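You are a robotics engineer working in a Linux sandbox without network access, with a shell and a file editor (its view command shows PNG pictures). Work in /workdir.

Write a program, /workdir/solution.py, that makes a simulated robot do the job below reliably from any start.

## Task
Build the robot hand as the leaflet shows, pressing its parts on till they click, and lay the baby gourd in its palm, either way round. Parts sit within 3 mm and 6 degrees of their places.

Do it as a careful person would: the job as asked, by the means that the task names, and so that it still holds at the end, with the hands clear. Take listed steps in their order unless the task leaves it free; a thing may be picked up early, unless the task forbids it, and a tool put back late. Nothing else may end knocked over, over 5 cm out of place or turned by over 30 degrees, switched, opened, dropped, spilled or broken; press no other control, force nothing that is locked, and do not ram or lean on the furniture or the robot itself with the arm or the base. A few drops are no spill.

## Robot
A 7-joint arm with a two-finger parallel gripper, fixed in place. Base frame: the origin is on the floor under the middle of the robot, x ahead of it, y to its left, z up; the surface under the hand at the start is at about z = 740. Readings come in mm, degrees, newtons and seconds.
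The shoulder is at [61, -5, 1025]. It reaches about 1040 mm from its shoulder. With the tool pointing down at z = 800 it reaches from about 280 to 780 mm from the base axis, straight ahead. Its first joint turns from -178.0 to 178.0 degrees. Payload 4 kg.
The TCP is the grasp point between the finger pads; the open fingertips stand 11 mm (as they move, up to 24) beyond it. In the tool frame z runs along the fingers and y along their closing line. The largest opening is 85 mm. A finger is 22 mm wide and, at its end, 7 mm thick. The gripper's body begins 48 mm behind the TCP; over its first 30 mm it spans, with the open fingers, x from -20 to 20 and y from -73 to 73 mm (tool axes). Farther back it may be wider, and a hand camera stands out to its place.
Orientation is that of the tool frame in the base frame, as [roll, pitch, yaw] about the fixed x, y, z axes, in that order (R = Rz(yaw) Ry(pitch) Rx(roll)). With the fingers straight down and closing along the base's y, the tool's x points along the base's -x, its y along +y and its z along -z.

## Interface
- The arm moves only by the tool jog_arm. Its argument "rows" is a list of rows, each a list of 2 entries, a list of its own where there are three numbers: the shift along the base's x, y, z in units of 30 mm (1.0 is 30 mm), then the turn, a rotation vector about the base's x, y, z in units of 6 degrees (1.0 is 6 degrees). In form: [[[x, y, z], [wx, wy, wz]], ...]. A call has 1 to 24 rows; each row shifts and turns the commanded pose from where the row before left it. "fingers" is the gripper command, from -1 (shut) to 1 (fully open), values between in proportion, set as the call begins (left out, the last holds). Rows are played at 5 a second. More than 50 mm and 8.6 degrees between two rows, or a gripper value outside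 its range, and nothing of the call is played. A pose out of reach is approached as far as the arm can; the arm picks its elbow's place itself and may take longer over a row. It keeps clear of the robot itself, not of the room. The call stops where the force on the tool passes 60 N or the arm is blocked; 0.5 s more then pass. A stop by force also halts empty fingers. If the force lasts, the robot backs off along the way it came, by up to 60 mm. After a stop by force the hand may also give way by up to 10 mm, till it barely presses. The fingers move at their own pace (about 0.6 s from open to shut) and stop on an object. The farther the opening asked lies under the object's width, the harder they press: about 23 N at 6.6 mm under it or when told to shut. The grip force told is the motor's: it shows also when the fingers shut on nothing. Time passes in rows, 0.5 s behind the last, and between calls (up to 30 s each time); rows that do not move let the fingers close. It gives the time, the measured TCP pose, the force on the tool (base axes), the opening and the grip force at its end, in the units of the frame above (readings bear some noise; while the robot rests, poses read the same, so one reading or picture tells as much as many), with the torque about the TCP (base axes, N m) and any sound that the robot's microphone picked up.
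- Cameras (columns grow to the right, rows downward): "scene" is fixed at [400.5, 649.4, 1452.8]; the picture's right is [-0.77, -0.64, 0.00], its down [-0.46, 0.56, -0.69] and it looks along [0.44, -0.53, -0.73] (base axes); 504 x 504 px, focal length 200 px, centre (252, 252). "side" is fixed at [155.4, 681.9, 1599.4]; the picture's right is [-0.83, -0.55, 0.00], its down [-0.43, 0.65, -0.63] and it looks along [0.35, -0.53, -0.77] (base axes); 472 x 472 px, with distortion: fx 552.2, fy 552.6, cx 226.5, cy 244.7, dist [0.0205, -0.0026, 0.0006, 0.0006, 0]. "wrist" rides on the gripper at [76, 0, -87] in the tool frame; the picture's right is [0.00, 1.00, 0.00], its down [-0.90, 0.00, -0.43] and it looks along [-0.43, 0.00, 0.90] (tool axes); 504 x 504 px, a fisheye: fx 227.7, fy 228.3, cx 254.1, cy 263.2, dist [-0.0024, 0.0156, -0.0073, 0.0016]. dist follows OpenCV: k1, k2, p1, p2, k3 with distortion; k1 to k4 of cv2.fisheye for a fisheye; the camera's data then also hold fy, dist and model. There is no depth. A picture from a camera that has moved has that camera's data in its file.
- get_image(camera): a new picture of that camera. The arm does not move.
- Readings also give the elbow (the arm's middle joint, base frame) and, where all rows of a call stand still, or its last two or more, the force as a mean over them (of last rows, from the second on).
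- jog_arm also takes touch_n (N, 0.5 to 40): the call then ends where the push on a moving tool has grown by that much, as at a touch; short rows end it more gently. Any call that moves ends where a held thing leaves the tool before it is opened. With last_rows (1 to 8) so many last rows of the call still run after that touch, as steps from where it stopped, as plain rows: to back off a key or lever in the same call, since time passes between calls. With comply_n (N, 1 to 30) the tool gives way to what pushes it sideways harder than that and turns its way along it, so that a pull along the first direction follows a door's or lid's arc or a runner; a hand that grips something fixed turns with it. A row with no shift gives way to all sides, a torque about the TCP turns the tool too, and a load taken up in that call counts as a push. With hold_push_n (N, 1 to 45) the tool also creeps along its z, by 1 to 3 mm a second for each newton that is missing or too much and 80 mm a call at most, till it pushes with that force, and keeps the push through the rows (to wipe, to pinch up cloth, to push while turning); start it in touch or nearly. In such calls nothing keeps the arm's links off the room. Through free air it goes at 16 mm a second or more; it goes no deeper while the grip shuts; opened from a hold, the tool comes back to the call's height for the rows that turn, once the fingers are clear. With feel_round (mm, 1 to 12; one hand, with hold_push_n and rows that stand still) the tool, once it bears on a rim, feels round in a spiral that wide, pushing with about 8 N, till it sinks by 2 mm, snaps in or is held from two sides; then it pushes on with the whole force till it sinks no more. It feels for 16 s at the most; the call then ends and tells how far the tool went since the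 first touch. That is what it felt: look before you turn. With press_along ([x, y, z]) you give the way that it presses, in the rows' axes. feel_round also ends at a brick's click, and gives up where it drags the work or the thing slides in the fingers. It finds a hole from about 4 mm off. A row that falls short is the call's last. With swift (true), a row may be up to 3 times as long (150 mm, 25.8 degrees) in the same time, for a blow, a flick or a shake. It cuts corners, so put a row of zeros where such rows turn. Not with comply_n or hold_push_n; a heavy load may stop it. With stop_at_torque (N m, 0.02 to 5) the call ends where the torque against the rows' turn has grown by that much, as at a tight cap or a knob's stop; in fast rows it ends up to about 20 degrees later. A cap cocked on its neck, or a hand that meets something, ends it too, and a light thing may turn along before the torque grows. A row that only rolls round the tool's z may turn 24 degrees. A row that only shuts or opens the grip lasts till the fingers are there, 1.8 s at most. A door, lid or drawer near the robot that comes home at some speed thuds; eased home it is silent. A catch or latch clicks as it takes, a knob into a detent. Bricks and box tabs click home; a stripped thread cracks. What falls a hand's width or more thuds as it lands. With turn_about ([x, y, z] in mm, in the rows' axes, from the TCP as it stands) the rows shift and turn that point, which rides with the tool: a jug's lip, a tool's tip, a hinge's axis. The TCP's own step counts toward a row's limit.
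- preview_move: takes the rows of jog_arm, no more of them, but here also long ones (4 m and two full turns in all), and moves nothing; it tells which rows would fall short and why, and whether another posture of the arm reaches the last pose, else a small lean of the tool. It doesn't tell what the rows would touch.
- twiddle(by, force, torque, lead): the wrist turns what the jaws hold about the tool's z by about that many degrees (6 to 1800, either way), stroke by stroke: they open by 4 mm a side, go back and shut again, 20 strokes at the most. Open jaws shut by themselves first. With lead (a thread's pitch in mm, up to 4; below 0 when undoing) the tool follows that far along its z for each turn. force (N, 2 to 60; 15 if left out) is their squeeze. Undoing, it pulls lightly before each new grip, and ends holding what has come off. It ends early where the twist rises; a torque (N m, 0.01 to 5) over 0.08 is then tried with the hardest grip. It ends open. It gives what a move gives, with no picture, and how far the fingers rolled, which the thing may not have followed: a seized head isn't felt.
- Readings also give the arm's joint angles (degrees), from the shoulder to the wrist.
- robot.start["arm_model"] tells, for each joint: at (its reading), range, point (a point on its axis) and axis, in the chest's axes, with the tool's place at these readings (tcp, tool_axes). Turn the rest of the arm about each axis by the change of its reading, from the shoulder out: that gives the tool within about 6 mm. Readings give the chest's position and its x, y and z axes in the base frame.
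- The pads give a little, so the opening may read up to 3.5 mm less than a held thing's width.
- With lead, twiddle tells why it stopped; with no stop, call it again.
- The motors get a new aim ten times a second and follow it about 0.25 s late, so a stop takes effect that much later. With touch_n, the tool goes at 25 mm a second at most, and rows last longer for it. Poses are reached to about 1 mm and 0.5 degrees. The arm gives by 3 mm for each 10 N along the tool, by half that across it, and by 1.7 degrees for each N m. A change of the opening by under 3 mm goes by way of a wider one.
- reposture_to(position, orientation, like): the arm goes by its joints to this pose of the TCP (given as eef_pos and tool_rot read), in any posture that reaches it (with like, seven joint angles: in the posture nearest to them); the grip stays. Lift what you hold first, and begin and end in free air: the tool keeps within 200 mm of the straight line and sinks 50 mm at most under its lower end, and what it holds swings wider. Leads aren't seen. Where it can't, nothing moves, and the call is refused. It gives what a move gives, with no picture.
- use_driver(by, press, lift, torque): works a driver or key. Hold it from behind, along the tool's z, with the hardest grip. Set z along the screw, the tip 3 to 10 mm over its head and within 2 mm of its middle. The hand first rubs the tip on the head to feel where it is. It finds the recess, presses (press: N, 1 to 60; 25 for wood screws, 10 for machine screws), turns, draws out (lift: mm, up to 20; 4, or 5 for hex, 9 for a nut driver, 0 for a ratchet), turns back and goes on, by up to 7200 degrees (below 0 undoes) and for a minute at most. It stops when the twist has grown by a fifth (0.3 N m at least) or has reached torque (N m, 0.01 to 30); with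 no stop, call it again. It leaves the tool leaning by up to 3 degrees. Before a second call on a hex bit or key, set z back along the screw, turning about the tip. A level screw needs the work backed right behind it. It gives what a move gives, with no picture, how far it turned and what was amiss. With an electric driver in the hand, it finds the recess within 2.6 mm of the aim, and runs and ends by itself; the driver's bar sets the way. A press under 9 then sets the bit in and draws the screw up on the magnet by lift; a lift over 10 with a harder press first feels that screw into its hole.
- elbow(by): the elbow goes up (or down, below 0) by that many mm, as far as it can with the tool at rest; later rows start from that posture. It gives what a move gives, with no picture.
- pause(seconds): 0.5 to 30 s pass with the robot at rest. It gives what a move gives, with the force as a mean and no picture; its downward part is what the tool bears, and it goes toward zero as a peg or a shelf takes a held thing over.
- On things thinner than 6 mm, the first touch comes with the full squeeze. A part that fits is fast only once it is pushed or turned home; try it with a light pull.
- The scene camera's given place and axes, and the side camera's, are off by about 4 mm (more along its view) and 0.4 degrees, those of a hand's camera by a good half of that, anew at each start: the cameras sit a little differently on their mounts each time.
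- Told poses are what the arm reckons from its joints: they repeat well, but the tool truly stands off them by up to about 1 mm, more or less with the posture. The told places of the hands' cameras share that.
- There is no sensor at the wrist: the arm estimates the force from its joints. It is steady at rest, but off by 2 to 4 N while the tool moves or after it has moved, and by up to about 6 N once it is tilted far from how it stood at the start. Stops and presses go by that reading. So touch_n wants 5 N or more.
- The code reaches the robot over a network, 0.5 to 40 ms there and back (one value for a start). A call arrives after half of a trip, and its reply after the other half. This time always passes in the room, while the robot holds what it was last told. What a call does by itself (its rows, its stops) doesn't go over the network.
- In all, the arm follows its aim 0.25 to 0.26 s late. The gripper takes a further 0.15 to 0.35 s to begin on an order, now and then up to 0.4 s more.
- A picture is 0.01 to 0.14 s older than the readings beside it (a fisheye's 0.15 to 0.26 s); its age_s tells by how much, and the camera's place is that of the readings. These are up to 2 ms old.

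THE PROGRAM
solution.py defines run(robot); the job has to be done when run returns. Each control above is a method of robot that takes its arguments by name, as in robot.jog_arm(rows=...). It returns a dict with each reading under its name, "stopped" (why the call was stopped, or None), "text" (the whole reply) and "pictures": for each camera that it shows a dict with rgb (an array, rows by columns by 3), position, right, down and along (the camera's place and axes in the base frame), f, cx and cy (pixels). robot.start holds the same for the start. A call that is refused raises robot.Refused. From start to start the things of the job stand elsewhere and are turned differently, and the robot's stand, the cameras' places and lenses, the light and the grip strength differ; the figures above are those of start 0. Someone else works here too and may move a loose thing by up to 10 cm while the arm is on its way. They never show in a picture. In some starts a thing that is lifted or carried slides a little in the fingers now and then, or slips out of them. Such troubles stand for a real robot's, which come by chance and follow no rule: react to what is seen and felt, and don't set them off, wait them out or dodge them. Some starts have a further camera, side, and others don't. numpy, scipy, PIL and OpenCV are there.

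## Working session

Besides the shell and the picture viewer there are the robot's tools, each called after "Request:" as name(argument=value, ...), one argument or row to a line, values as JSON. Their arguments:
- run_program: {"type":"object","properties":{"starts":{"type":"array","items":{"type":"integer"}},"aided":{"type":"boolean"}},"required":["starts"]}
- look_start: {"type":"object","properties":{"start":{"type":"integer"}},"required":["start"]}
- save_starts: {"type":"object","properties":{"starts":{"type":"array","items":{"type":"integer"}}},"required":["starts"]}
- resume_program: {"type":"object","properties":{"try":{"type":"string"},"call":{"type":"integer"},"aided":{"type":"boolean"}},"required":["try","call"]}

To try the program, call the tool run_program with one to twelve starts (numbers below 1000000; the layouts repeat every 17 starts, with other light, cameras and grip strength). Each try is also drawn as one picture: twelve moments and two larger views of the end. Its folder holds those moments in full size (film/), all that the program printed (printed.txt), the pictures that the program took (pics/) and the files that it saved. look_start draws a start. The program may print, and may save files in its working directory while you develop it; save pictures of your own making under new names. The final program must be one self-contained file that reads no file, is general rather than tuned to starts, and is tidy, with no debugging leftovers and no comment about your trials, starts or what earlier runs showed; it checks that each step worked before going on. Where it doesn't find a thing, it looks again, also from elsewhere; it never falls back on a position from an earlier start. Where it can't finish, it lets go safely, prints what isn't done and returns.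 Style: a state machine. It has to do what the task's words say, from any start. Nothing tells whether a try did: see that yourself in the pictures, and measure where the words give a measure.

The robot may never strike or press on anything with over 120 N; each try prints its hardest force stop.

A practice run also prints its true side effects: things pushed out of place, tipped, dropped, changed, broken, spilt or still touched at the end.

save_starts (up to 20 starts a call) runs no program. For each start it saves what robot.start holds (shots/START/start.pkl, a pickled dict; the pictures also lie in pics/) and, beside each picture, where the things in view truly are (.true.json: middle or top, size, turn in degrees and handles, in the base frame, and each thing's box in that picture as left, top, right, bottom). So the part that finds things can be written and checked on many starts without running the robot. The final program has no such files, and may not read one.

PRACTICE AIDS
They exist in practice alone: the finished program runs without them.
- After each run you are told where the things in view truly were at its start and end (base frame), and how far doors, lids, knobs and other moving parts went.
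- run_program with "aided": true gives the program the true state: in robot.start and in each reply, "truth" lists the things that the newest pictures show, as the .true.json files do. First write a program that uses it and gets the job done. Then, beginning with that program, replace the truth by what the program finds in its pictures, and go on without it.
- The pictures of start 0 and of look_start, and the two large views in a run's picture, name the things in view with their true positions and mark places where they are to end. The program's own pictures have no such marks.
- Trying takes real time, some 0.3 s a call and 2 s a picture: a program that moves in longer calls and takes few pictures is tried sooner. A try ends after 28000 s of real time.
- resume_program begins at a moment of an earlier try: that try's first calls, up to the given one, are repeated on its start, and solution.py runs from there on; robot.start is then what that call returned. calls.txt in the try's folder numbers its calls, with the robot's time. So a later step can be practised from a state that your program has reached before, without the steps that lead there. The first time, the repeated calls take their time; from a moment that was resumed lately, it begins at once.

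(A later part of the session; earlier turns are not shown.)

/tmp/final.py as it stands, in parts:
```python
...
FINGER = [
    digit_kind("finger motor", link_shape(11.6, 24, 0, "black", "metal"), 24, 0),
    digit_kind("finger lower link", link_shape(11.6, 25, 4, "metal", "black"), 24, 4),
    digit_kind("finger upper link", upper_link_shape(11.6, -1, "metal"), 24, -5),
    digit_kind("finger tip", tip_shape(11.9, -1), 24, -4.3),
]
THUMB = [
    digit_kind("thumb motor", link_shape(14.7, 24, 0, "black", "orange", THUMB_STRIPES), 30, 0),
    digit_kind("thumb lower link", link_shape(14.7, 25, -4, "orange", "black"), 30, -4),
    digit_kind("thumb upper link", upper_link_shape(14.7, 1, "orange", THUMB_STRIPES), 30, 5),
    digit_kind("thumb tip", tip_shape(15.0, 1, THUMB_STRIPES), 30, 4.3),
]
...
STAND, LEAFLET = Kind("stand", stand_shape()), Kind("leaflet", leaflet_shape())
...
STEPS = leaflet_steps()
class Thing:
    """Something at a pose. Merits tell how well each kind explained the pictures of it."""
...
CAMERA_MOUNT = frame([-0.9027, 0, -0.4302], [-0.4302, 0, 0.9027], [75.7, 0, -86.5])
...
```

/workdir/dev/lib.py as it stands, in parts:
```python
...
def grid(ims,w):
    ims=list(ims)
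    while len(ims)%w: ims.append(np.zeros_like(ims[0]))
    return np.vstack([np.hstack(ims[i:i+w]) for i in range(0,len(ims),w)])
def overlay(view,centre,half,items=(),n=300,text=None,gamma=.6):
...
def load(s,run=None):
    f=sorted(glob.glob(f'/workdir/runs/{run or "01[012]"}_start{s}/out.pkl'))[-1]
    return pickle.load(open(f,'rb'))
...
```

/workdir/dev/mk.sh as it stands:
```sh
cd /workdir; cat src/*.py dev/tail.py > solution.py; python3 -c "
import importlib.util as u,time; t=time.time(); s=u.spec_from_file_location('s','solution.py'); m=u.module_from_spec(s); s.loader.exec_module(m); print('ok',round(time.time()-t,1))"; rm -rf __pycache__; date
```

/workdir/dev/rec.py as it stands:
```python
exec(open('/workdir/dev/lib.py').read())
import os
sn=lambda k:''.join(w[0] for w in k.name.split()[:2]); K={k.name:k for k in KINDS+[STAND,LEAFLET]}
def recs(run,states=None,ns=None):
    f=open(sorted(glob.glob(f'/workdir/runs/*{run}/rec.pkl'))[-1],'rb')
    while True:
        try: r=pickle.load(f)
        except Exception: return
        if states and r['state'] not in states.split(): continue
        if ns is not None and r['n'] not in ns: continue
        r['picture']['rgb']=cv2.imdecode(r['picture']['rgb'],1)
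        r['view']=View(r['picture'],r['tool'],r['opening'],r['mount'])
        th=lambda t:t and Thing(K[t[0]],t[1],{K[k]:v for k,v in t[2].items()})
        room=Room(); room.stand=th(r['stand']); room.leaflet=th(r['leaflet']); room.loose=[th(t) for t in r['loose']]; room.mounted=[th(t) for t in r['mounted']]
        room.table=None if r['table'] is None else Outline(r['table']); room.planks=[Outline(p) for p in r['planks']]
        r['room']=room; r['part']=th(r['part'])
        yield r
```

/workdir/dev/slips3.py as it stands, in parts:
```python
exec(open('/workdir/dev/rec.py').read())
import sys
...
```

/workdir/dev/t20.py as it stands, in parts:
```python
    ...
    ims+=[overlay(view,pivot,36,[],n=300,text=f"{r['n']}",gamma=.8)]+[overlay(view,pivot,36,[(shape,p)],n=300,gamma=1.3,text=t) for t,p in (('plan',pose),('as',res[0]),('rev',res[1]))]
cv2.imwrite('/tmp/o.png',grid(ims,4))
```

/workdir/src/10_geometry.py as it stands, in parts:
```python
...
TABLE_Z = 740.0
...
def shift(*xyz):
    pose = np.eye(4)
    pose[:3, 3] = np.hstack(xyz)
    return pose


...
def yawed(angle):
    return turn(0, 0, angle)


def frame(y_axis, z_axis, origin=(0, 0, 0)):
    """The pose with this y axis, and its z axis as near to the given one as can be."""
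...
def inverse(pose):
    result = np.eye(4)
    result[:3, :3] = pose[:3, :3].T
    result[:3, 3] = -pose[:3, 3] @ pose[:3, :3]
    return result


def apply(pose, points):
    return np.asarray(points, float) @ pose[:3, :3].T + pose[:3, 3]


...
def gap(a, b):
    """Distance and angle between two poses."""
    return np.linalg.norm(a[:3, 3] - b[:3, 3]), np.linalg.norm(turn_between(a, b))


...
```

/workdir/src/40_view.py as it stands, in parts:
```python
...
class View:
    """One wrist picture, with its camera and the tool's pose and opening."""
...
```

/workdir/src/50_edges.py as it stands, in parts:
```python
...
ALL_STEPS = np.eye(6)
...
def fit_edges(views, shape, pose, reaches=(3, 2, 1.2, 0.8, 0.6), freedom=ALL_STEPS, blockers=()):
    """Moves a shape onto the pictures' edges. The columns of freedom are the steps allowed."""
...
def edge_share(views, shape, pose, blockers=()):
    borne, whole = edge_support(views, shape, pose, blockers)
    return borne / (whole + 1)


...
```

```bash
cd /workdir && ls runs/037_start1708 runs/037_start1708/film; ls runs/037_start1708/pics | tail -4; tail -3 runs/037_start1708/calls.txt; awk '{print $4,$5,$6,$7}' runs/037_start1708/calls.txt | sort | uniq -c | sort -rn | head; cat runs/037_start1708/pics/$(ls runs/037_start1708/pics | grep json | tail -1)
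```

```text
runs/037_start1708:
calls.txt
film
film.png
pics
printed.txt
solution.py

runs/037_start1708/film:
00_0s.png
01_44s.png
02_105s.png
03_133s.png
04_190s.png
05_269s.png
06_381s.png
07_528s.png
08_733s.png
09_859s.png
10_1005s.png
11_1136s.png
715_wrist.json
715_wrist.png
717_wrist.json
717_wrist.png
662 1134.9 s jog_arm
663 1134.9 s get_image
664 1136.3 s jog_arm
    487 jog_arm   
    176 get_image   
      1 reposture_to   
{"position": [609.9, -21.6, 1019.1], "right": [-0.5321, -0.8467, 0.0023], "down": [-0.7635, 0.4811, 0.4309], "along": [-0.3658, 0.2276, -0.9025], "f": 227.7, "cx": 254.1, "cy": 263.2, "fy": 228.3, "dist": [-0.0024, 0.0156, -0.0073, 0.0016], "model": "fisheye", "age_s": 0.175}
```

View /workdir/runs/037_start1708/film.png

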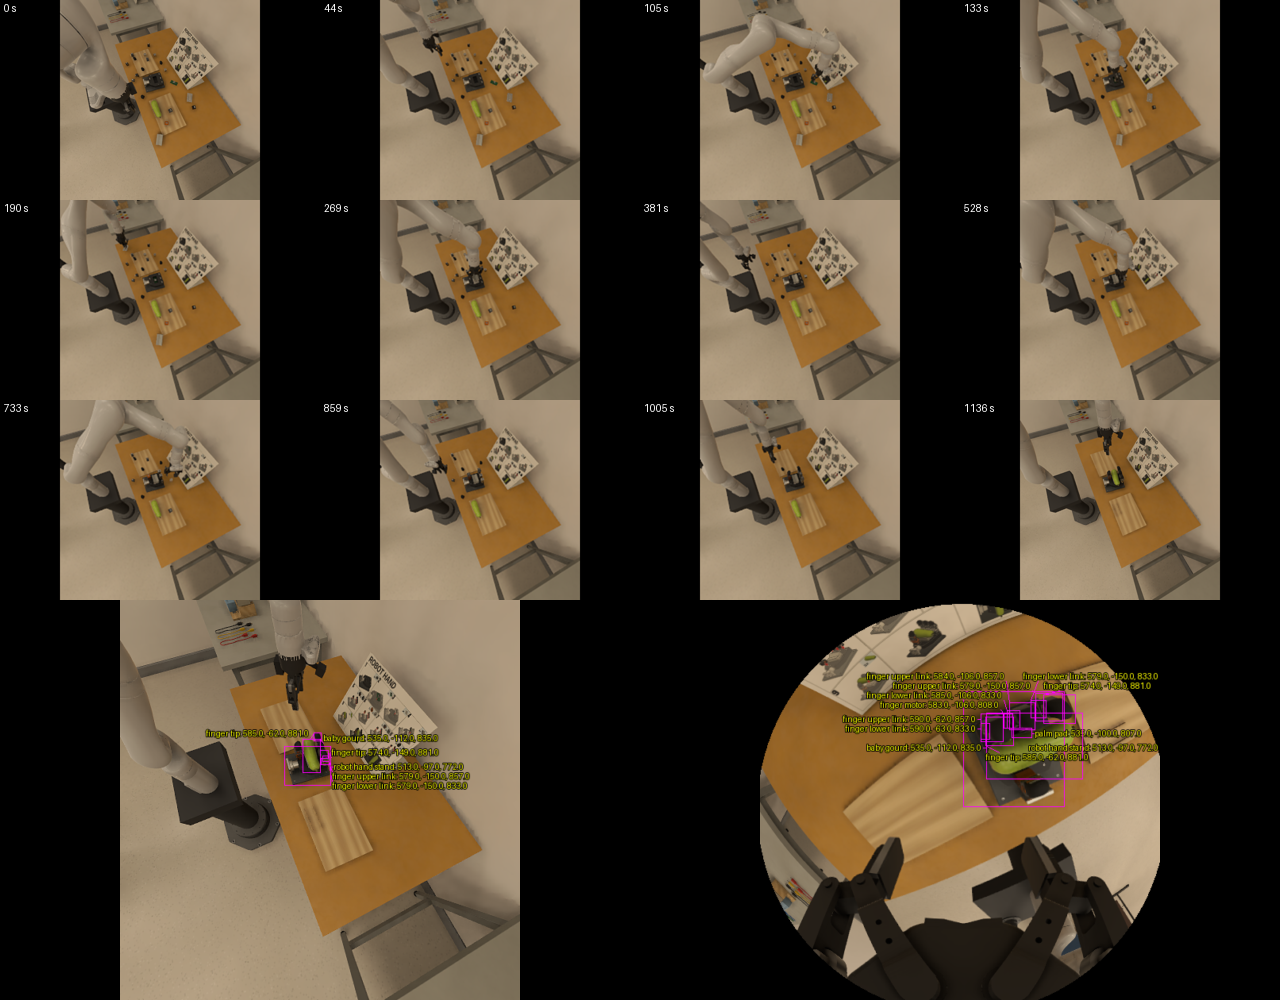

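```bash
cd /workdir && cat > dev/endcheck.py <<'E'
exec(open('/workdir/dev/rec.py').read())
# args: run:x,y,yaw ...
ims=[]
for a in sys.argv[1:]:
    run,p=a.split(':'); x,y,yaw=map(float,p.split(','))
    stand=shift(x,y,TABLE_Z)@yawed(yaw)
    things=[Thing(s.kind,stand@s.seat,step=s) for s in STEPS]
    fs=sorted(glob.glob(f'/workdir/runs/{run}/pics/*_wrist.json'),key=lambda f:int(os.path.basename(f).split('_')[0]))[-3:]
    views=[]
    for f in fs:
        d=json.load(open(f)); d['rgb']=cv2.imread(f[:-4]+'png')[...,::-1].copy()
        cam=frame(d['down'],d['along'],d['position']); v=View(d,cam@inverse(CAMERA_MOUNT),85,CAMERA_MOUNT)
        fit=fit_edges([v],STAND.shape,stand,(5,4,3,2,1.5,1,1,.8),blockers=things)
        v.pose=stand@inverse(fit)@v.pose; views.append(v)
        ims.append(overlay(v,apply(stand,(0,20,95)),100,[],n=260,text=run,gamma=.55))
    out=[]
    for t in things:
        if t.kind in THUMB or t.kind is FINGER[3]:
            bl=[o for o in things if o is not t]+[Thing(STAND,stand)]
            f=fit_edges(views,t.kind.shape,t.pose,(2.5,2,1.5,1,.8),ALL_STEPS[:,[0,1,2,5]],bl)
            out.append('%s %.1f/%.0f/%.2f'%(sn(t.kind),*gap(f,t.pose),edge_share(views,t.kind.shape,f,bl)))
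    print(run,' '.join(out))
cv2.imwrite('/tmp/o.png',grid(ims,6))
E
python3 dev/endcheck.py 037_start1700:514,60,-91 037_start1701:594,-18,-89.4 037_start1702:518,50,-90 037_start1703:469,7,-89.5 037_start1704:524,-99,-101.2 037_start1705:481,256,-46 037_start1706:468,100,-90 037_start1707:556,4,-92 037_start1708:513,-97,-97
```

```text
037_start1700 tm 0.6/1/0.42 tl 0.7/1/0.48 tu 1.0/0/0.37 tt 2.2/1/0.52 ft 2.1/2/0.44 ft 1.8/1/0.49 ft 2.9/1/0.46
037_start1701 tm 0.8/1/0.45 tl 2.3/1/0.48 tu 0.5/0/0.43 tt 1.7/2/0.55 ft 1.0/1/0.42 ft 1.4/2/0.49 ft 2.1/3/0.40
037_start1702 tm 1.0/0/0.58 tl 2.6/1/0.65 tu 2.7/0/0.59 tt 2.5/1/0.68 ft 1.9/1/0.58 ft 2.1/2/0.61 ft 2.5/3/0.59
037_start1703 tm 0.8/1/0.41 tl 1.1/1/0.43 tu 1.3/1/0.44 tt 1.3/1/0.57 ft 1.5/2/0.53 ft 1.1/2/0.52 ft 1.3/1/0.53
037_start1704 tm 1.4/4/0.55 tl 0.6/0/0.54 tu 2.0/0/0.48 tt 2.4/3/0.53 ft 0.4/1/0.45 ft 0.5/2/0.49 ft 0.2/3/0.55
037_start1705 tm 0.6/1/0.56 tl 0.5/1/0.58 tu 1.5/0/0.57 tt 1.3/0/0.74 ft 1.9/1/0.68 ft 1.5/1/0.68 ft 1.6/0/0.70
037_start1706 tm 0.6/0/0.48 tl 1.9/1/0.51 tu 1.3/1/0.42 tt 2.5/4/0.47 ft 1.5/2/0.46 ft 1.7/1/0.55 ft 1.3/0/0.56
037_start1707 tm 0.5/2/0.35 tl 1.1/1/0.46 tu 2.3/0/0.42 tt 1.7/0/0.45 ft 1.6/1/0.31 ft 1.4/3/0.43 ft 1.8/4/0.42
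037_start1708 tm 1.2/2/0.50 tl 1.9/0/0.50 tu 0.6/1/0.47 tt 1.1/2/0.60 ft 1.4/0/0.53 ft 1.5/1/0.55 ft 1.1/1/0.50
```

View /tmp/o.png

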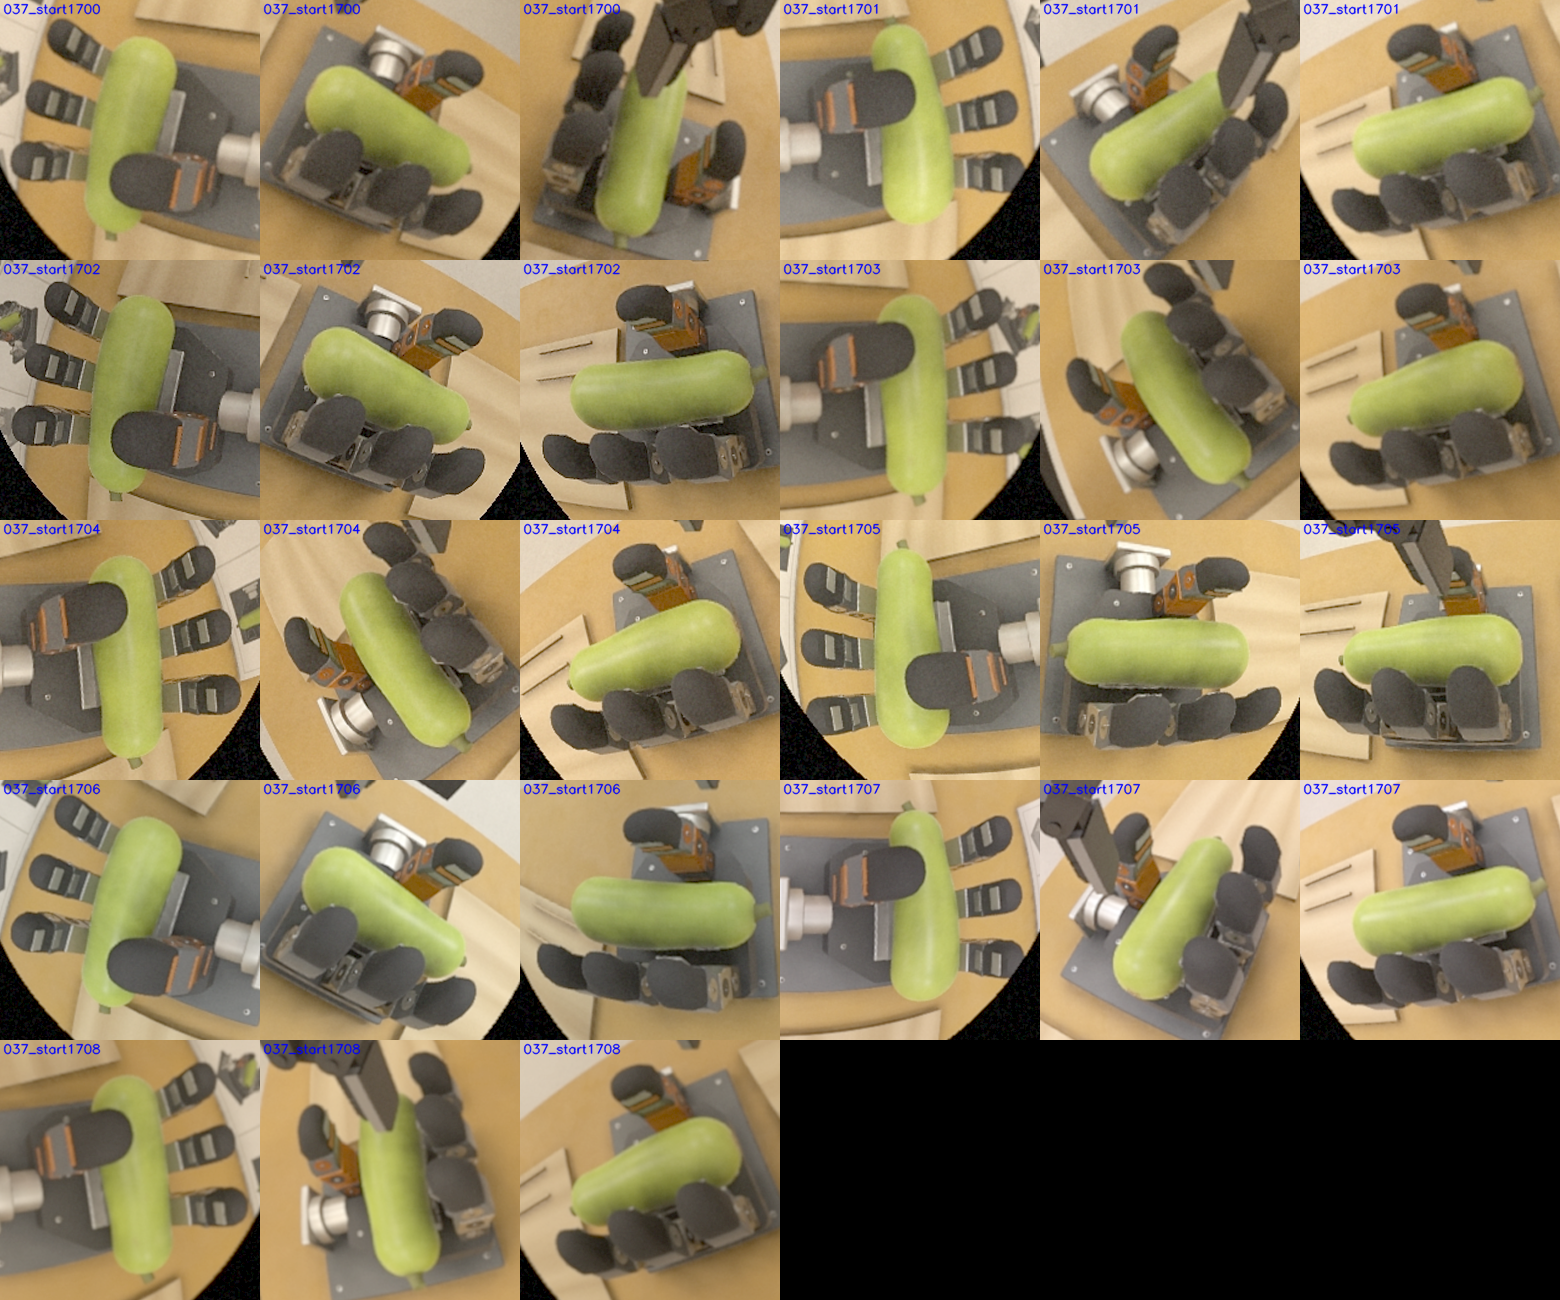

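Request:
run_program(
  starts=[1709,1710,1711,1712,1713,1714,1715,1716],
)

```text
start 1709: the program ran to its end; ended at 1104 s after 633 calls; force stops 0; side effects: none; picture: runs/038_start1709/film.png
truly, at the start (base frame, mm): robot hand stand middle [664.0, -46.0, 772.0], turned 1.0 degrees; palm pad middle [495.0, -454.0, 757.0], turned -1.0 degrees; baby gourd middle [548.0, -266.0, 772.0], turned -90.0 degrees; driver board middle [469.0, -103.0, 748.0], turned -116.0 degrees; palm cover middle [458.0, -248.0, 749.0], turned -44.0 degrees; finger motor middle [819.0, 240.0, 756.0], turned -81.0 degrees; finger lower link middle [615.0, 289.0, 765.0], turned -148.0 degrees; finger upper link middle [580.0, 184.0, 764.0], turned 116.0 degrees; finger tip middle [803.0, 97.0, 756.0], turned -163.0 degrees; finger motor middle [429.0, 246.0, 752.0], turned -22.0 degrees; finger lower link middle [461.0, -20.0, 756.0], turned -173.0 degrees; finger upper link middle [468.0, 177.0, 764.0], turned -121.0 degrees; finger tip middle [457.0, 33.0, 756.0], turned -49.0 degrees; finger motor middle [632.0, 128.0, 765.0], turned -178.0 degrees; finger lower link middle [512.0, 335.0, 765.0], turned 41.0 degrees; finger upper link middle [750.0, 201.0, 755.0], turned 98.0 degrees
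truly, at the end (base frame, mm): robot hand stand middle [664.0, -46.0, 772.0], turned 1.0 degrees; palm pad middle [664.0, -25.0, 807.0], turned 1.0 degrees; baby gourd middle [653.0, -25.0, 834.0], turned -179.0 degrees; driver board middle [664.0, -24.0, 779.0], turned -179.0 degrees; palm cover middle [664.0, -24.0, 797.0], turned 1.0 degrees; finger motor middle [663.0, 24.0, 808.0], turned -179.0 degrees; finger lower link middle [663.0, 26.0, 833.0], turned 1.0 degrees; finger upper link middle [619.0, 24.0, 857.0], turned 1.0 degrees; finger tip middle [663.0, 21.0, 881.0], turned 1.0 degrees; finger motor middle [707.0, 25.0, 808.0], turned -178.0 degrees; finger lower link middle [619.0, 25.0, 833.0], turned 2.0 degrees; finger upper link middle [707.0, 26.0, 857.0], turned 1.0 degrees; finger tip middle [619.0, 20.0, 881.0], turned 1.0 degrees; finger motor middle [619.0, 23.0, 808.0], turned -179.0 degrees; finger lower link middle [707.0, 27.0, 833.0], turned 1.0 degrees; finger upper link middle [663.0, 25.0, 857.0], turned 1.0 degrees
The hand is built and holds the gourd.

start 1710: the program ran to its end; ended at 1262 s after 721 calls; force stops 0; side effects: none; picture: runs/038_start1710/film.png
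truly, at the start (base frame, mm): robot hand stand middle [562.0, -54.0, 772.0], turned -88.0 degrees; palm pad middle [602.0, -219.0, 760.0], turned 168.0 degrees; baby gourd middle [395.0, -191.0, 763.0], turned 102.0 degrees; driver board middle [693.0, -464.0, 753.0], turned 96.0 degrees; palm cover middle [415.0, -481.0, 749.0], turned -69.0 degrees; finger motor middle [752.0, 312.0, 756.0], turned -89.0 degrees; finger lower link middle [608.0, 417.0, 756.0], turned -65.0 degrees; finger upper link middle [709.0, 264.0, 751.0], turned -74.0 degrees; finger tip middle [430.0, 137.0, 756.0], turned -132.0 degrees; finger motor middle [511.0, 312.0, 765.0], turned -94.0 degrees; finger lower link middle [418.0, 220.0, 756.0], turned -74.0 degrees; finger upper link middle [416.0, 327.0, 755.0], turned 130.0 degrees; finger tip middle [735.0, 232.0, 756.0], turned 4.0 degrees; finger motor middle [517.0, 73.0, 765.0], turned 158.0 degrees; finger lower link middle [414.0, -50.0, 756.0], turned 77.0 degrees; finger upper link middle [667.0, 108.0, 764.0], turned -34.0 degrees
truly, at the end (base frame, mm): robot hand stand middle [563.0, -54.0, 772.0], turned -88.0 degrees; palm pad middle [585.0, -53.0, 807.0], turned -88.0 degrees; baby gourd middle [587.0, -65.0, 835.0], turned -88.0 degrees; driver board middle [584.0, -53.0, 779.0], turned 91.0 degrees; palm cover middle [584.0, -53.0, 797.0], turned 92.0 degrees; finger motor middle [632.0, -52.0, 808.0], turned -89.0 degrees; finger lower link middle [636.0, -96.0, 833.0], turned -89.0 degrees; finger upper link middle [635.0, -96.0, 857.0], turned -89.0 degrees; finger tip middle [629.0, -52.0, 881.0], turned -88.0 degrees; finger motor middle [634.0, -96.0, 808.0], turned -89.0 degrees; finger lower link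 middle [634.0, -52.0, 833.0], turned -88.0 degrees; finger upper link middle [634.0, -52.0, 857.0], turned -88.0 degrees; finger tip middle [631.0, -96.0, 881.0], turned -89.0 degrees; finger motor middle [631.0, -8.0, 808.0], turned 92.0 degrees; finger lower link middle [633.0, -8.0, 833.0], turned -89.0 degrees; finger upper link middle [633.0, -8.0, 857.0], turned -89.0 degrees
The hand is built and holds the gourd.

start 1711: the program ran to its end; ended at 1237 s after 705 calls; force stops 0; side effects: none; picture: runs/038_start1711/film.png
truly, at the start (base frame, mm): robot hand stand middle [519.0, -66.0, 772.0], turned -89.0 degrees; palm pad middle [570.0, -473.0, 760.0], turned 2.0 degrees; baby gourd middle [683.0, -119.0, 763.0], turned -67.0 degrees; driver board middle [367.0, -418.0, 748.0], turned 170.0 degrees; palm cover middle [348.0, -254.0, 749.0], turned -100.0 degrees; finger motor middle [686.0, 116.0, 756.0], turned -170.0 degrees; finger lower link middle [496.0, 295.0, 765.0], turned -96.0 degrees; finger upper link middle [557.0, 31.0, 752.0], turned 105.0 degrees; finger tip middle [680.0, 228.0, 756.0], turned 175.0 degrees; finger motor middle [551.0, 406.0, 752.0], turned -102.0 degrees; finger lower link middle [363.0, 101.0, 756.0], turned 131.0 degrees; finger upper link middle [548.0, 460.0, 755.0], turned -56.0 degrees; finger tip middle [361.0, 202.0, 756.0], turned 114.0 degrees; finger motor middle [356.0, 322.0, 756.0], turned 175.0 degrees; finger lower link middle [422.0, 371.0, 765.0], turned 121.0 degrees; finger upper link middle [545.0, 152.0, 764.0], turned 38.0 degrees
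truly, at the end (base frame, mm): robot hand stand middle [519.0, -66.0, 772.0], turned -89.0 degrees; palm pad middle [541.0, -66.0, 807.0], turned -90.0 degrees; baby gourd middle [543.0, -78.0, 835.0], turned -90.0 degrees; driver board middle [541.0, -66.0, 779.0], turned -89.0 degrees; palm cover middle [541.0, -66.0, 797.0], turned 91.0 degrees; finger motor middle [588.0, -21.0, 808.0], turned 91.0 degrees; finger lower link middle [591.0, -109.0, 833.0], turned -89.0 degrees; finger upper link middle [591.0, -109.0, 857.0], turned -89.0 degrees; finger tip middle [585.0, -21.0, 881.0], turned -90.0 degrees; finger motor middle [589.0, -109.0, 808.0], turned -89.0 degrees; finger lower link middle [590.0, -21.0, 833.0], turned -89.0 degrees; finger upper link middle [590.0, -65.0, 857.0], turned -89.0 degrees; finger tip middle [586.0, -109.0, 881.0], turned -90.0 degrees; finger motor middle [589.0, -65.0, 808.0], turned 91.0 degrees; finger lower link middle [591.0, -65.0, 833.0], turned -90.0 degrees; finger upper link middle [590.0, -21.0, 857.0], turned -89.0 degrees
Setback: stopped in row 9: the held thing left the tool; the commanded pose is now the measured one
The hand is built and holds the gourd.

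start 1712: the program ran to its end; ended at 1052 s after 612 calls; force stops 0; side effects: none; picture: runs/038_start1712/film.png
truly, at the start (base frame, mm): robot hand stand middle [307.0, 380.0, 772.0], turned -51.0 degrees; palm pad middle [457.0, 322.0, 760.0], turned 175.0 degrees; baby gourd middle [409.0, 118.0, 763.0], turned -40.0 degrees; driver board middle [523.0, 445.0, 748.0], turned 43.0 degrees; palm cover middle [688.0, 52.0, 749.0], turned -27.0 degrees; finger motor middle [-61.0, 557.0, 756.0], turned 11.0 degrees; finger lower link middle [120.0, 541.0, 765.0], turned 123.0 degrees; finger upper link middle [12.0, 478.0, 755.0], turned -16.0 degrees; finger tip middle [12.0, 587.0, 765.0], turned -173.0 degrees; finger motor middle [347.0, 525.0, 756.0], turned 18.0 degrees; finger lower link middle [301.0, 677.0, 756.0], turned 156.0 degrees; finger upper link middle [265.0, 798.0, 755.0], turned -91.0 degrees; finger tip middle [146.0, 651.0, 765.0], turned 143.0 degrees; finger motor middle [-18.0, 678.0, 760.0], turned -168.0 degrees; finger lower link middle [193.0, 481.0, 765.0], turned -60.0 degrees; finger upper link middle [111.0, 394.0, 755.0], turned 54.0 degrees
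truly, at the end (base frame, mm): robot hand stand middle [307.0, 380.0, 772.0], turned -51.0 degrees; palm pad middle [324.0, 394.0, 807.0], turned 129.0 degrees; baby gourd middle [317.0, 402.0, 834.0], turned 128.0 degrees; driver board middle [324.0, 394.0, 779.0], turned -51.0 degrees; palm cover middle [324.0, 394.0, 797.0], turned 129.0 degrees; finger motor middle [361.0, 424.0, 808.0], turned -51.0 degrees; finger lower link middle [391.0, 391.0, 833.0], turned -51.0 degrees; finger upper link middle [363.0, 425.0, 857.0], turned -51.0 degrees; finger tip middle [387.0, 388.0, 881.0], turned -51.0 degrees; finger motor middle [334.0, 458.0, 808.0], turned -51.0 degrees; finger lower link middle [363.0, 426.0, 833.0], turned -51.0 degrees; finger upper link middle [390.0, 391.0, 857.0], turned -51.0 degrees; finger tip middle [359.0, 422.0, 881.0], turned -51.0 degrees; finger motor middle [389.0, 390.0, 808.0], turned 129.0 degrees; finger lower link middle [335.0, 460.0, 833.0], turned -51.0 degrees; finger upper link middle [335.0, 459.0, 857.0], turned -51.0 degrees
The hand is built and holds the gourd.

start 1713: the program ran to its end; ended at 1359 s after 781 calls; force stops 0; side effects: none; picture: runs/038_start1713/film.png
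truly, at the start (base frame, mm): robot hand stand middle [322.0, -378.0, 772.0], turned -130.0 degrees; palm pad middle [-39.0, -562.0, 751.0], turned -158.0 degrees; baby gourd middle [378.0, -626.0, 763.0], turned -136.0 degrees; driver board middle [0.0, -688.0, 754.0], turned 25.0 degrees; palm cover middle [186.0, -621.0, 758.0], turned 49.0 degrees; finger motor middle [614.0, -310.0, 752.0], turned -162.0 degrees; finger lower link middle [419.0, -183.0, 765.0], turned -134.0 degrees; finger upper link middle [494.0, -28.0, 755.0], turned 104.0 degrees; finger tip middle [548.0, -227.0, 765.0], turned -65.0 degrees; finger motor middle [179.0, -298.0, 756.0], turned -38.0 degrees; finger lower link middle [628.0, -2.0, 756.0], turned 83.0 degrees; finger upper link middle [691.0, -136.0, 759.0], turned -99.0 degrees; finger tip middle [454.0, -234.0, 765.0], turned -123.0 degrees; finger motor middle [685.0, -62.0, 756.0], turned 3.0 degrees; finger lower link middle [296.0, -219.0, 756.0], turned -85.0 degrees; finger upper link middle [523.0, -94.0, 764.0], turned 119.0 degrees
truly, at the end (base frame, mm): robot hand stand middle [322.0, -378.0, 772.0], turned -130.0 degrees; palm pad middle [339.0, -393.0, 807.0], turned 50.0 degrees; baby gourd middle [332.0, -402.0, 835.0], turned -130.0 degrees; driver board middle [339.0, -393.0, 779.0], turned 50.0 degrees; palm cover middle [339.0, -393.0, 797.0], turned -130.0 degrees; finger motor middle [347.0, -457.0, 808.0], turned 50.0 degrees; finger lower link middle [377.0, -425.0, 833.0], turned -130.0 degrees; finger upper link middle [377.0, -425.0, 857.0], turned -131.0 degrees; finger tip middle [373.0, -422.0, 881.0], turned -130.0 degrees; finger motor middle [404.0, -390.0, 808.0], turned 50.0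 degrees; finger lower link middle [349.0, -459.0, 833.0], turned -130.0 degrees; finger upper link middle [348.0, -458.0, 857.0], turned -131.0 degrees; finger tip middle [401.0, -388.0, 881.0], turned -129.0 degrees; finger motor middle [375.0, -424.0, 808.0], turned 50.0 degrees; finger lower link middle [405.0, -391.0, 833.0], turned -130.0 degrees; finger upper link middle [405.0, -391.0, 857.0], turned -130.0 degrees
Setback: stopped in row 19: the held thing left the tool; the commanded pose is now the measured one
The hand is built and holds the gourd.

start 1714: the program ran to its end; ended at 996 s after 570 calls; force stops 0; side effects: none; picture: runs/038_start1714/film.png
truly, at the start (base frame, mm): robot hand stand middle [509.0, -94.0, 772.0], turned -86.0 degrees; palm pad middle [628.0, -539.0, 758.0], turned -82.0 degrees; baby gourd middle [367.0, -205.0, 763.0], turned -93.0 degrees; driver board middle [671.0, -10.0, 748.0], turned 94.0 degrees; palm cover middle [662.0, -272.0, 753.0], turned -40.0 degrees; finger motor middle [335.0, 345.0, 756.0], turned -15.0 degrees; finger lower link middle [339.0, -4.0, 756.0], turned 143.0 degrees; finger upper link middle [371.0, 272.0, 755.0], turned -73.0 degrees; finger tip middle [695.0, 69.0, 756.0], turned -72.0 degrees; finger motor middle [683.0, -130.0, 756.0], turned 87.0 degrees; finger lower link middle [336.0, 223.0, 756.0], turned -86.0 degrees; finger upper link middle [421.0, 199.0, 764.0], turned 17.0 degrees; finger tip middle [550.0, 181.0, 765.0], turned -141.0 degrees; finger motor middle [368.0, 124.0, 756.0], turned -12.0 degrees; finger lower link middle [360.0, 54.0, 756.0], turned 74.0 degrees; finger upper link middle [723.0, 159.0, 755.0], turned -164.0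 degrees
truly, at the end (base frame, mm): robot hand stand middle [509.0, -95.0, 772.0], turned -86.0 degrees; palm pad middle [532.0, -93.0, 807.0], turned 94.0 degrees; baby gourd middle [530.0, -81.0, 835.0], turned 93.0 degrees; driver board middle [531.0, -93.0, 779.0], turned 94.0 degrees; palm cover middle [531.0, -93.0, 797.0], turned 94.0 degrees; finger motor middle [583.0, -133.0, 808.0], turned -86.0 degrees; finger lower link middle [581.0, -89.0, 833.0], turned -85.0 degrees; finger upper link middle [584.0, -133.0, 857.0], turned -86.0 degrees; finger tip middle [573.0, -46.0, 881.0], turned -86.0 degrees; finger motor middle [576.0, -45.0, 808.0], turned 94.0 degrees; finger lower link middle [585.0, -133.0, 833.0], turned -86.0 degrees; finger upper link middle [581.0, -89.0, 857.0], turned -86.0 degrees; finger tip middle [576.0, -89.0, 881.0], turned -87.0 degrees; finger motor middle [579.0, -89.0, 808.0], turned -86.0 degrees; finger lower link middle [578.0, -45.0, 833.0], turned -86.0 degrees; finger upper link middle [577.0, -45.0, 857.0], turned -85.0 degrees
The hand is built and holds the gourd.

start 1715: the program ran to its end; ended at 1699 s after 954 calls; force stops 0; side effects: none; picture: runs/038_start1715/film.png
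truly, at the start (base frame, mm): robot hand stand middle [568.0, -100.0, 772.0], turned -90.0 degrees; palm pad middle [433.0, -475.0, 757.0], turned -117.0 degrees; baby gourd middle [388.0, -328.0, 763.0], turned -132.0 degrees; driver board middle [719.0, -133.0, 748.0], turned 78.0 degrees; palm cover middle [628.0, -273.0, 758.0], turned -84.0 degrees; finger motor middle [657.0, 35.0, 765.0], turned -42.0 degrees; finger lower link middle [642.0, 303.0, 765.0], turned -118.0 degrees; finger upper link middle [661.0, 393.0, 755.0], turned -153.0 degrees; finger tip middle [494.0, 356.0, 756.0], turned -26.0 degrees; finger motor middle [417.0, 182.0, 756.0], turned 57.0 degrees; finger lower link middle [402.0, -155.0, 756.0], turned -150.0 degrees; finger upper link middle [414.0, -54.0, 755.0], turned -154.0 degrees; finger tip middle [705.0, -31.0, 756.0], turned -61.0 degrees; finger motor middle [499.0, 92.0, 765.0], turned -159.0 degrees; finger lower link middle [735.0, 100.0, 756.0], turned 110.0 degrees; finger upper link middle [415.0, 94.0, 755.0], turned 44.0 degrees
truly, at the end (base frame, mm): robot hand stand middle [568.0, -100.0, 772.0], turned -90.0 degrees; palm pad middle [590.0, -100.0, 807.0], turned 91.0 degrees; baby gourd middle [590.0, -111.0, 834.0], turned -90.0 degrees; driver board middle [590.0, -100.0, 779.0], turned 90.0 degrees; palm cover middle [590.0, -100.0, 797.0], turned -90.0 degrees; finger motor middle [638.0, -56.0, 808.0], turned -90.0 degrees; finger lower link middle [640.0, -144.0, 833.0], turned -90.0 degrees; finger upper link middle [639.0, -144.0, 857.0], turned -90.0 degrees; finger tip middle [635.0, -144.0, 881.0], turned -90.0 degrees; finger motor middle [638.0, -144.0, 808.0], turned 90.0 degrees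; finger lower link middle [640.0, -100.0, 833.0], turned -90.0 degrees; finger upper link middle [640.0, -56.0, 857.0], turned -90.0 degrees; finger tip middle [635.0, -56.0, 881.0], turned -90.0 degrees; finger motor middle [638.0, -100.0, 808.0], turned 90.0 degrees; finger lower link middle [640.0, -56.0, 833.0], turned -90.0 degrees; finger upper link middle [640.0, -100.0, 857.0], turned -90.0 degrees
Setback: stopped in row 24: the held thing left the tool; the commanded pose is now the measured one
Setback: stopped in row 7: the held thing left the tool; the commanded pose is now the measured one
Setback: the fingers met something on their way to the finger lower link
Setback: the fingers met something on their way to the finger lower link
Setback: the fingers met something on their way to the palm cover
Setback: stopped in row 8: the held thing left the tool; the commanded pose is now the measured one
The hand is built and holds the gourd.

start 1716: the program ran to its end; ended at 1200 s after 684 calls; force stops 0; side effects: none; picture: runs/038_start1716/film.png
truly, at the start (base frame, mm): robot hand stand middle [515.0, 239.0, 772.0], turned -93.0 degrees; palm pad middle [359.0, -104.0, 751.0], turned 119.0 degrees; baby gourd middle [448.0, 34.0, 772.0], turned -90.0 degrees; driver board middle [409.0, -230.0, 748.0], turned -76.0 degrees; palm cover middle [740.0, -93.0, 749.0], turned -130.0 degrees; finger motor middle [454.0, 493.0, 765.0], turned 83.0 degrees; finger lower link middle [494.0, 536.0, 765.0], turned -67.0 degrees; finger upper link middle [688.0, 505.0, 755.0], turned -4.0 degrees; finger tip middle [372.0, 665.0, 756.0], turned -147.0 degrees; finger motor middle [486.0, 342.0, 752.0], turned 89.0 degrees;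 finger lower link middle [358.0, 360.0, 756.0], turned -23.0 degrees; finger upper link middle [352.0, 566.0, 755.0], turned 101.0 degrees; finger tip middle [358.0, 492.0, 756.0], turned 154.0 degrees; finger motor middle [369.0, 257.0, 756.0], turned -171.0 degrees; finger lower link middle [569.0, 530.0, 765.0], turned -140.0 degrees; finger upper link middle [677.0, 659.0, 755.0], turned 50.0 degrees
truly, at the end (base frame, mm): robot hand stand middle [515.0, 239.0, 772.0], turned -93.0 degrees; palm pad middle [538.0, 238.0, 807.0], turned -93.0 degrees; baby gourd middle [538.0, 249.0, 834.0], turned 87.0 degrees; driver board middle [537.0, 238.0, 779.0], turned -92.0 degrees; palm cover middle [537.0, 238.0, 797.0], turned -93.0 degrees; finger motor middle [585.0, 236.0, 808.0], turned 87.0 degrees; finger lower link middle [585.0, 192.0, 833.0], turned -93.0 degrees; finger upper link middle [589.0, 280.0, 857.0], turned -93.0 degrees; finger tip middle [580.0, 192.0, 881.0], turned -93.0 degrees; finger motor middle [583.0, 192.0, 808.0], turned -93.0 degrees; finger lower link middle [589.0, 280.0, 833.0], turned -93.0 degrees; finger upper link middle [587.0, 236.0, 857.0], turned -92.0 degrees; finger tip middle [582.0, 236.0, 881.0], turned -93.0 degrees; finger motor middle [587.0, 280.0, 808.0], turned 88.0 degrees; finger lower link middle [587.0, 236.0, 833.0], turned -92.0 degrees; finger upper link middle [585.0, 192.0, 857.0], turned -93.0 degrees
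Setback: the thumb lower link slipped out
The hand is built and holds the gourd.
```

```bash
cd /workdir && python3 dev/endcheck.py 038_start1709:664,-46,1 038_start1710:562.5,-54,-88.4 038_start1711:519,-66,-89.3 038_start1712:307,380,-51 038_start1713:322,-378,-130.2 038_start1714:509,-94.5,-86 038_start1715:568,-100,-90 038_start1716:515,239,-92.6; bash dev/mk.sh
```

```text
038_start1709 tm 0.9/3/0.41 tl 0.8/0/0.54 tu 0.4/1/0.47 tt 2.5/0/0.61 ft 1.1/2/0.58 ft 2.2/0/0.58 ft 2.7/2/0.65
038_start1710 tm 0.7/1/0.46 tl 1.5/1/0.56 tu 0.7/1/0.45 tt 1.9/1/0.56 ft 0.9/1/0.58 ft 1.4/1/0.59 ft 1.7/0/0.50
038_start1711 tm 0.6/0/0.52 tl 1.0/0/0.57 tu 2.1/0/0.56 tt 2.2/0/0.66 ft 2.5/0/0.65 ft 1.6/0/0.61 ft 1.7/0/0.62
038_start1712 tm 1.0/3/0.38 tl 1.7/1/0.43 tu 1.8/1/0.35 tt 3.1/1/0.41 ft 1.6/3/0.39 ft 1.4/2/0.52 ft 0.9/3/0.53
038_start1713 tm 0.4/0/0.58 tl 1.0/1/0.62 tu 1.4/1/0.54 tt 1.6/1/0.69 ft 2.1/1/0.59 ft 1.8/1/0.59 ft 2.0/1/0.67
038_start1714 tm 1.1/3/0.56 tl 1.0/0/0.54 tu 0.9/1/0.42 tt 1.5/1/0.54 ft 1.4/1/0.52 ft 1.3/2/0.52 ft 1.8/3/0.40
038_start1715 tm 1.5/5/0.42 tl 1.1/4/0.36 tu 0.6/1/0.35 tt 1.6/0/0.41 ft 3.9/1/0.43 ft 4.8/0/0.46 ft 3.2/2/0.40
038_start1716 tm 0.2/1/0.51 tl 1.2/2/0.64 tu 0.9/3/0.53 tt 1.9/4/0.57 ft 1.2/1/0.46 ft 1.8/1/0.52 ft 2.1/4/0.50
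ok 0.6
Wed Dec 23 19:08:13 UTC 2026
```

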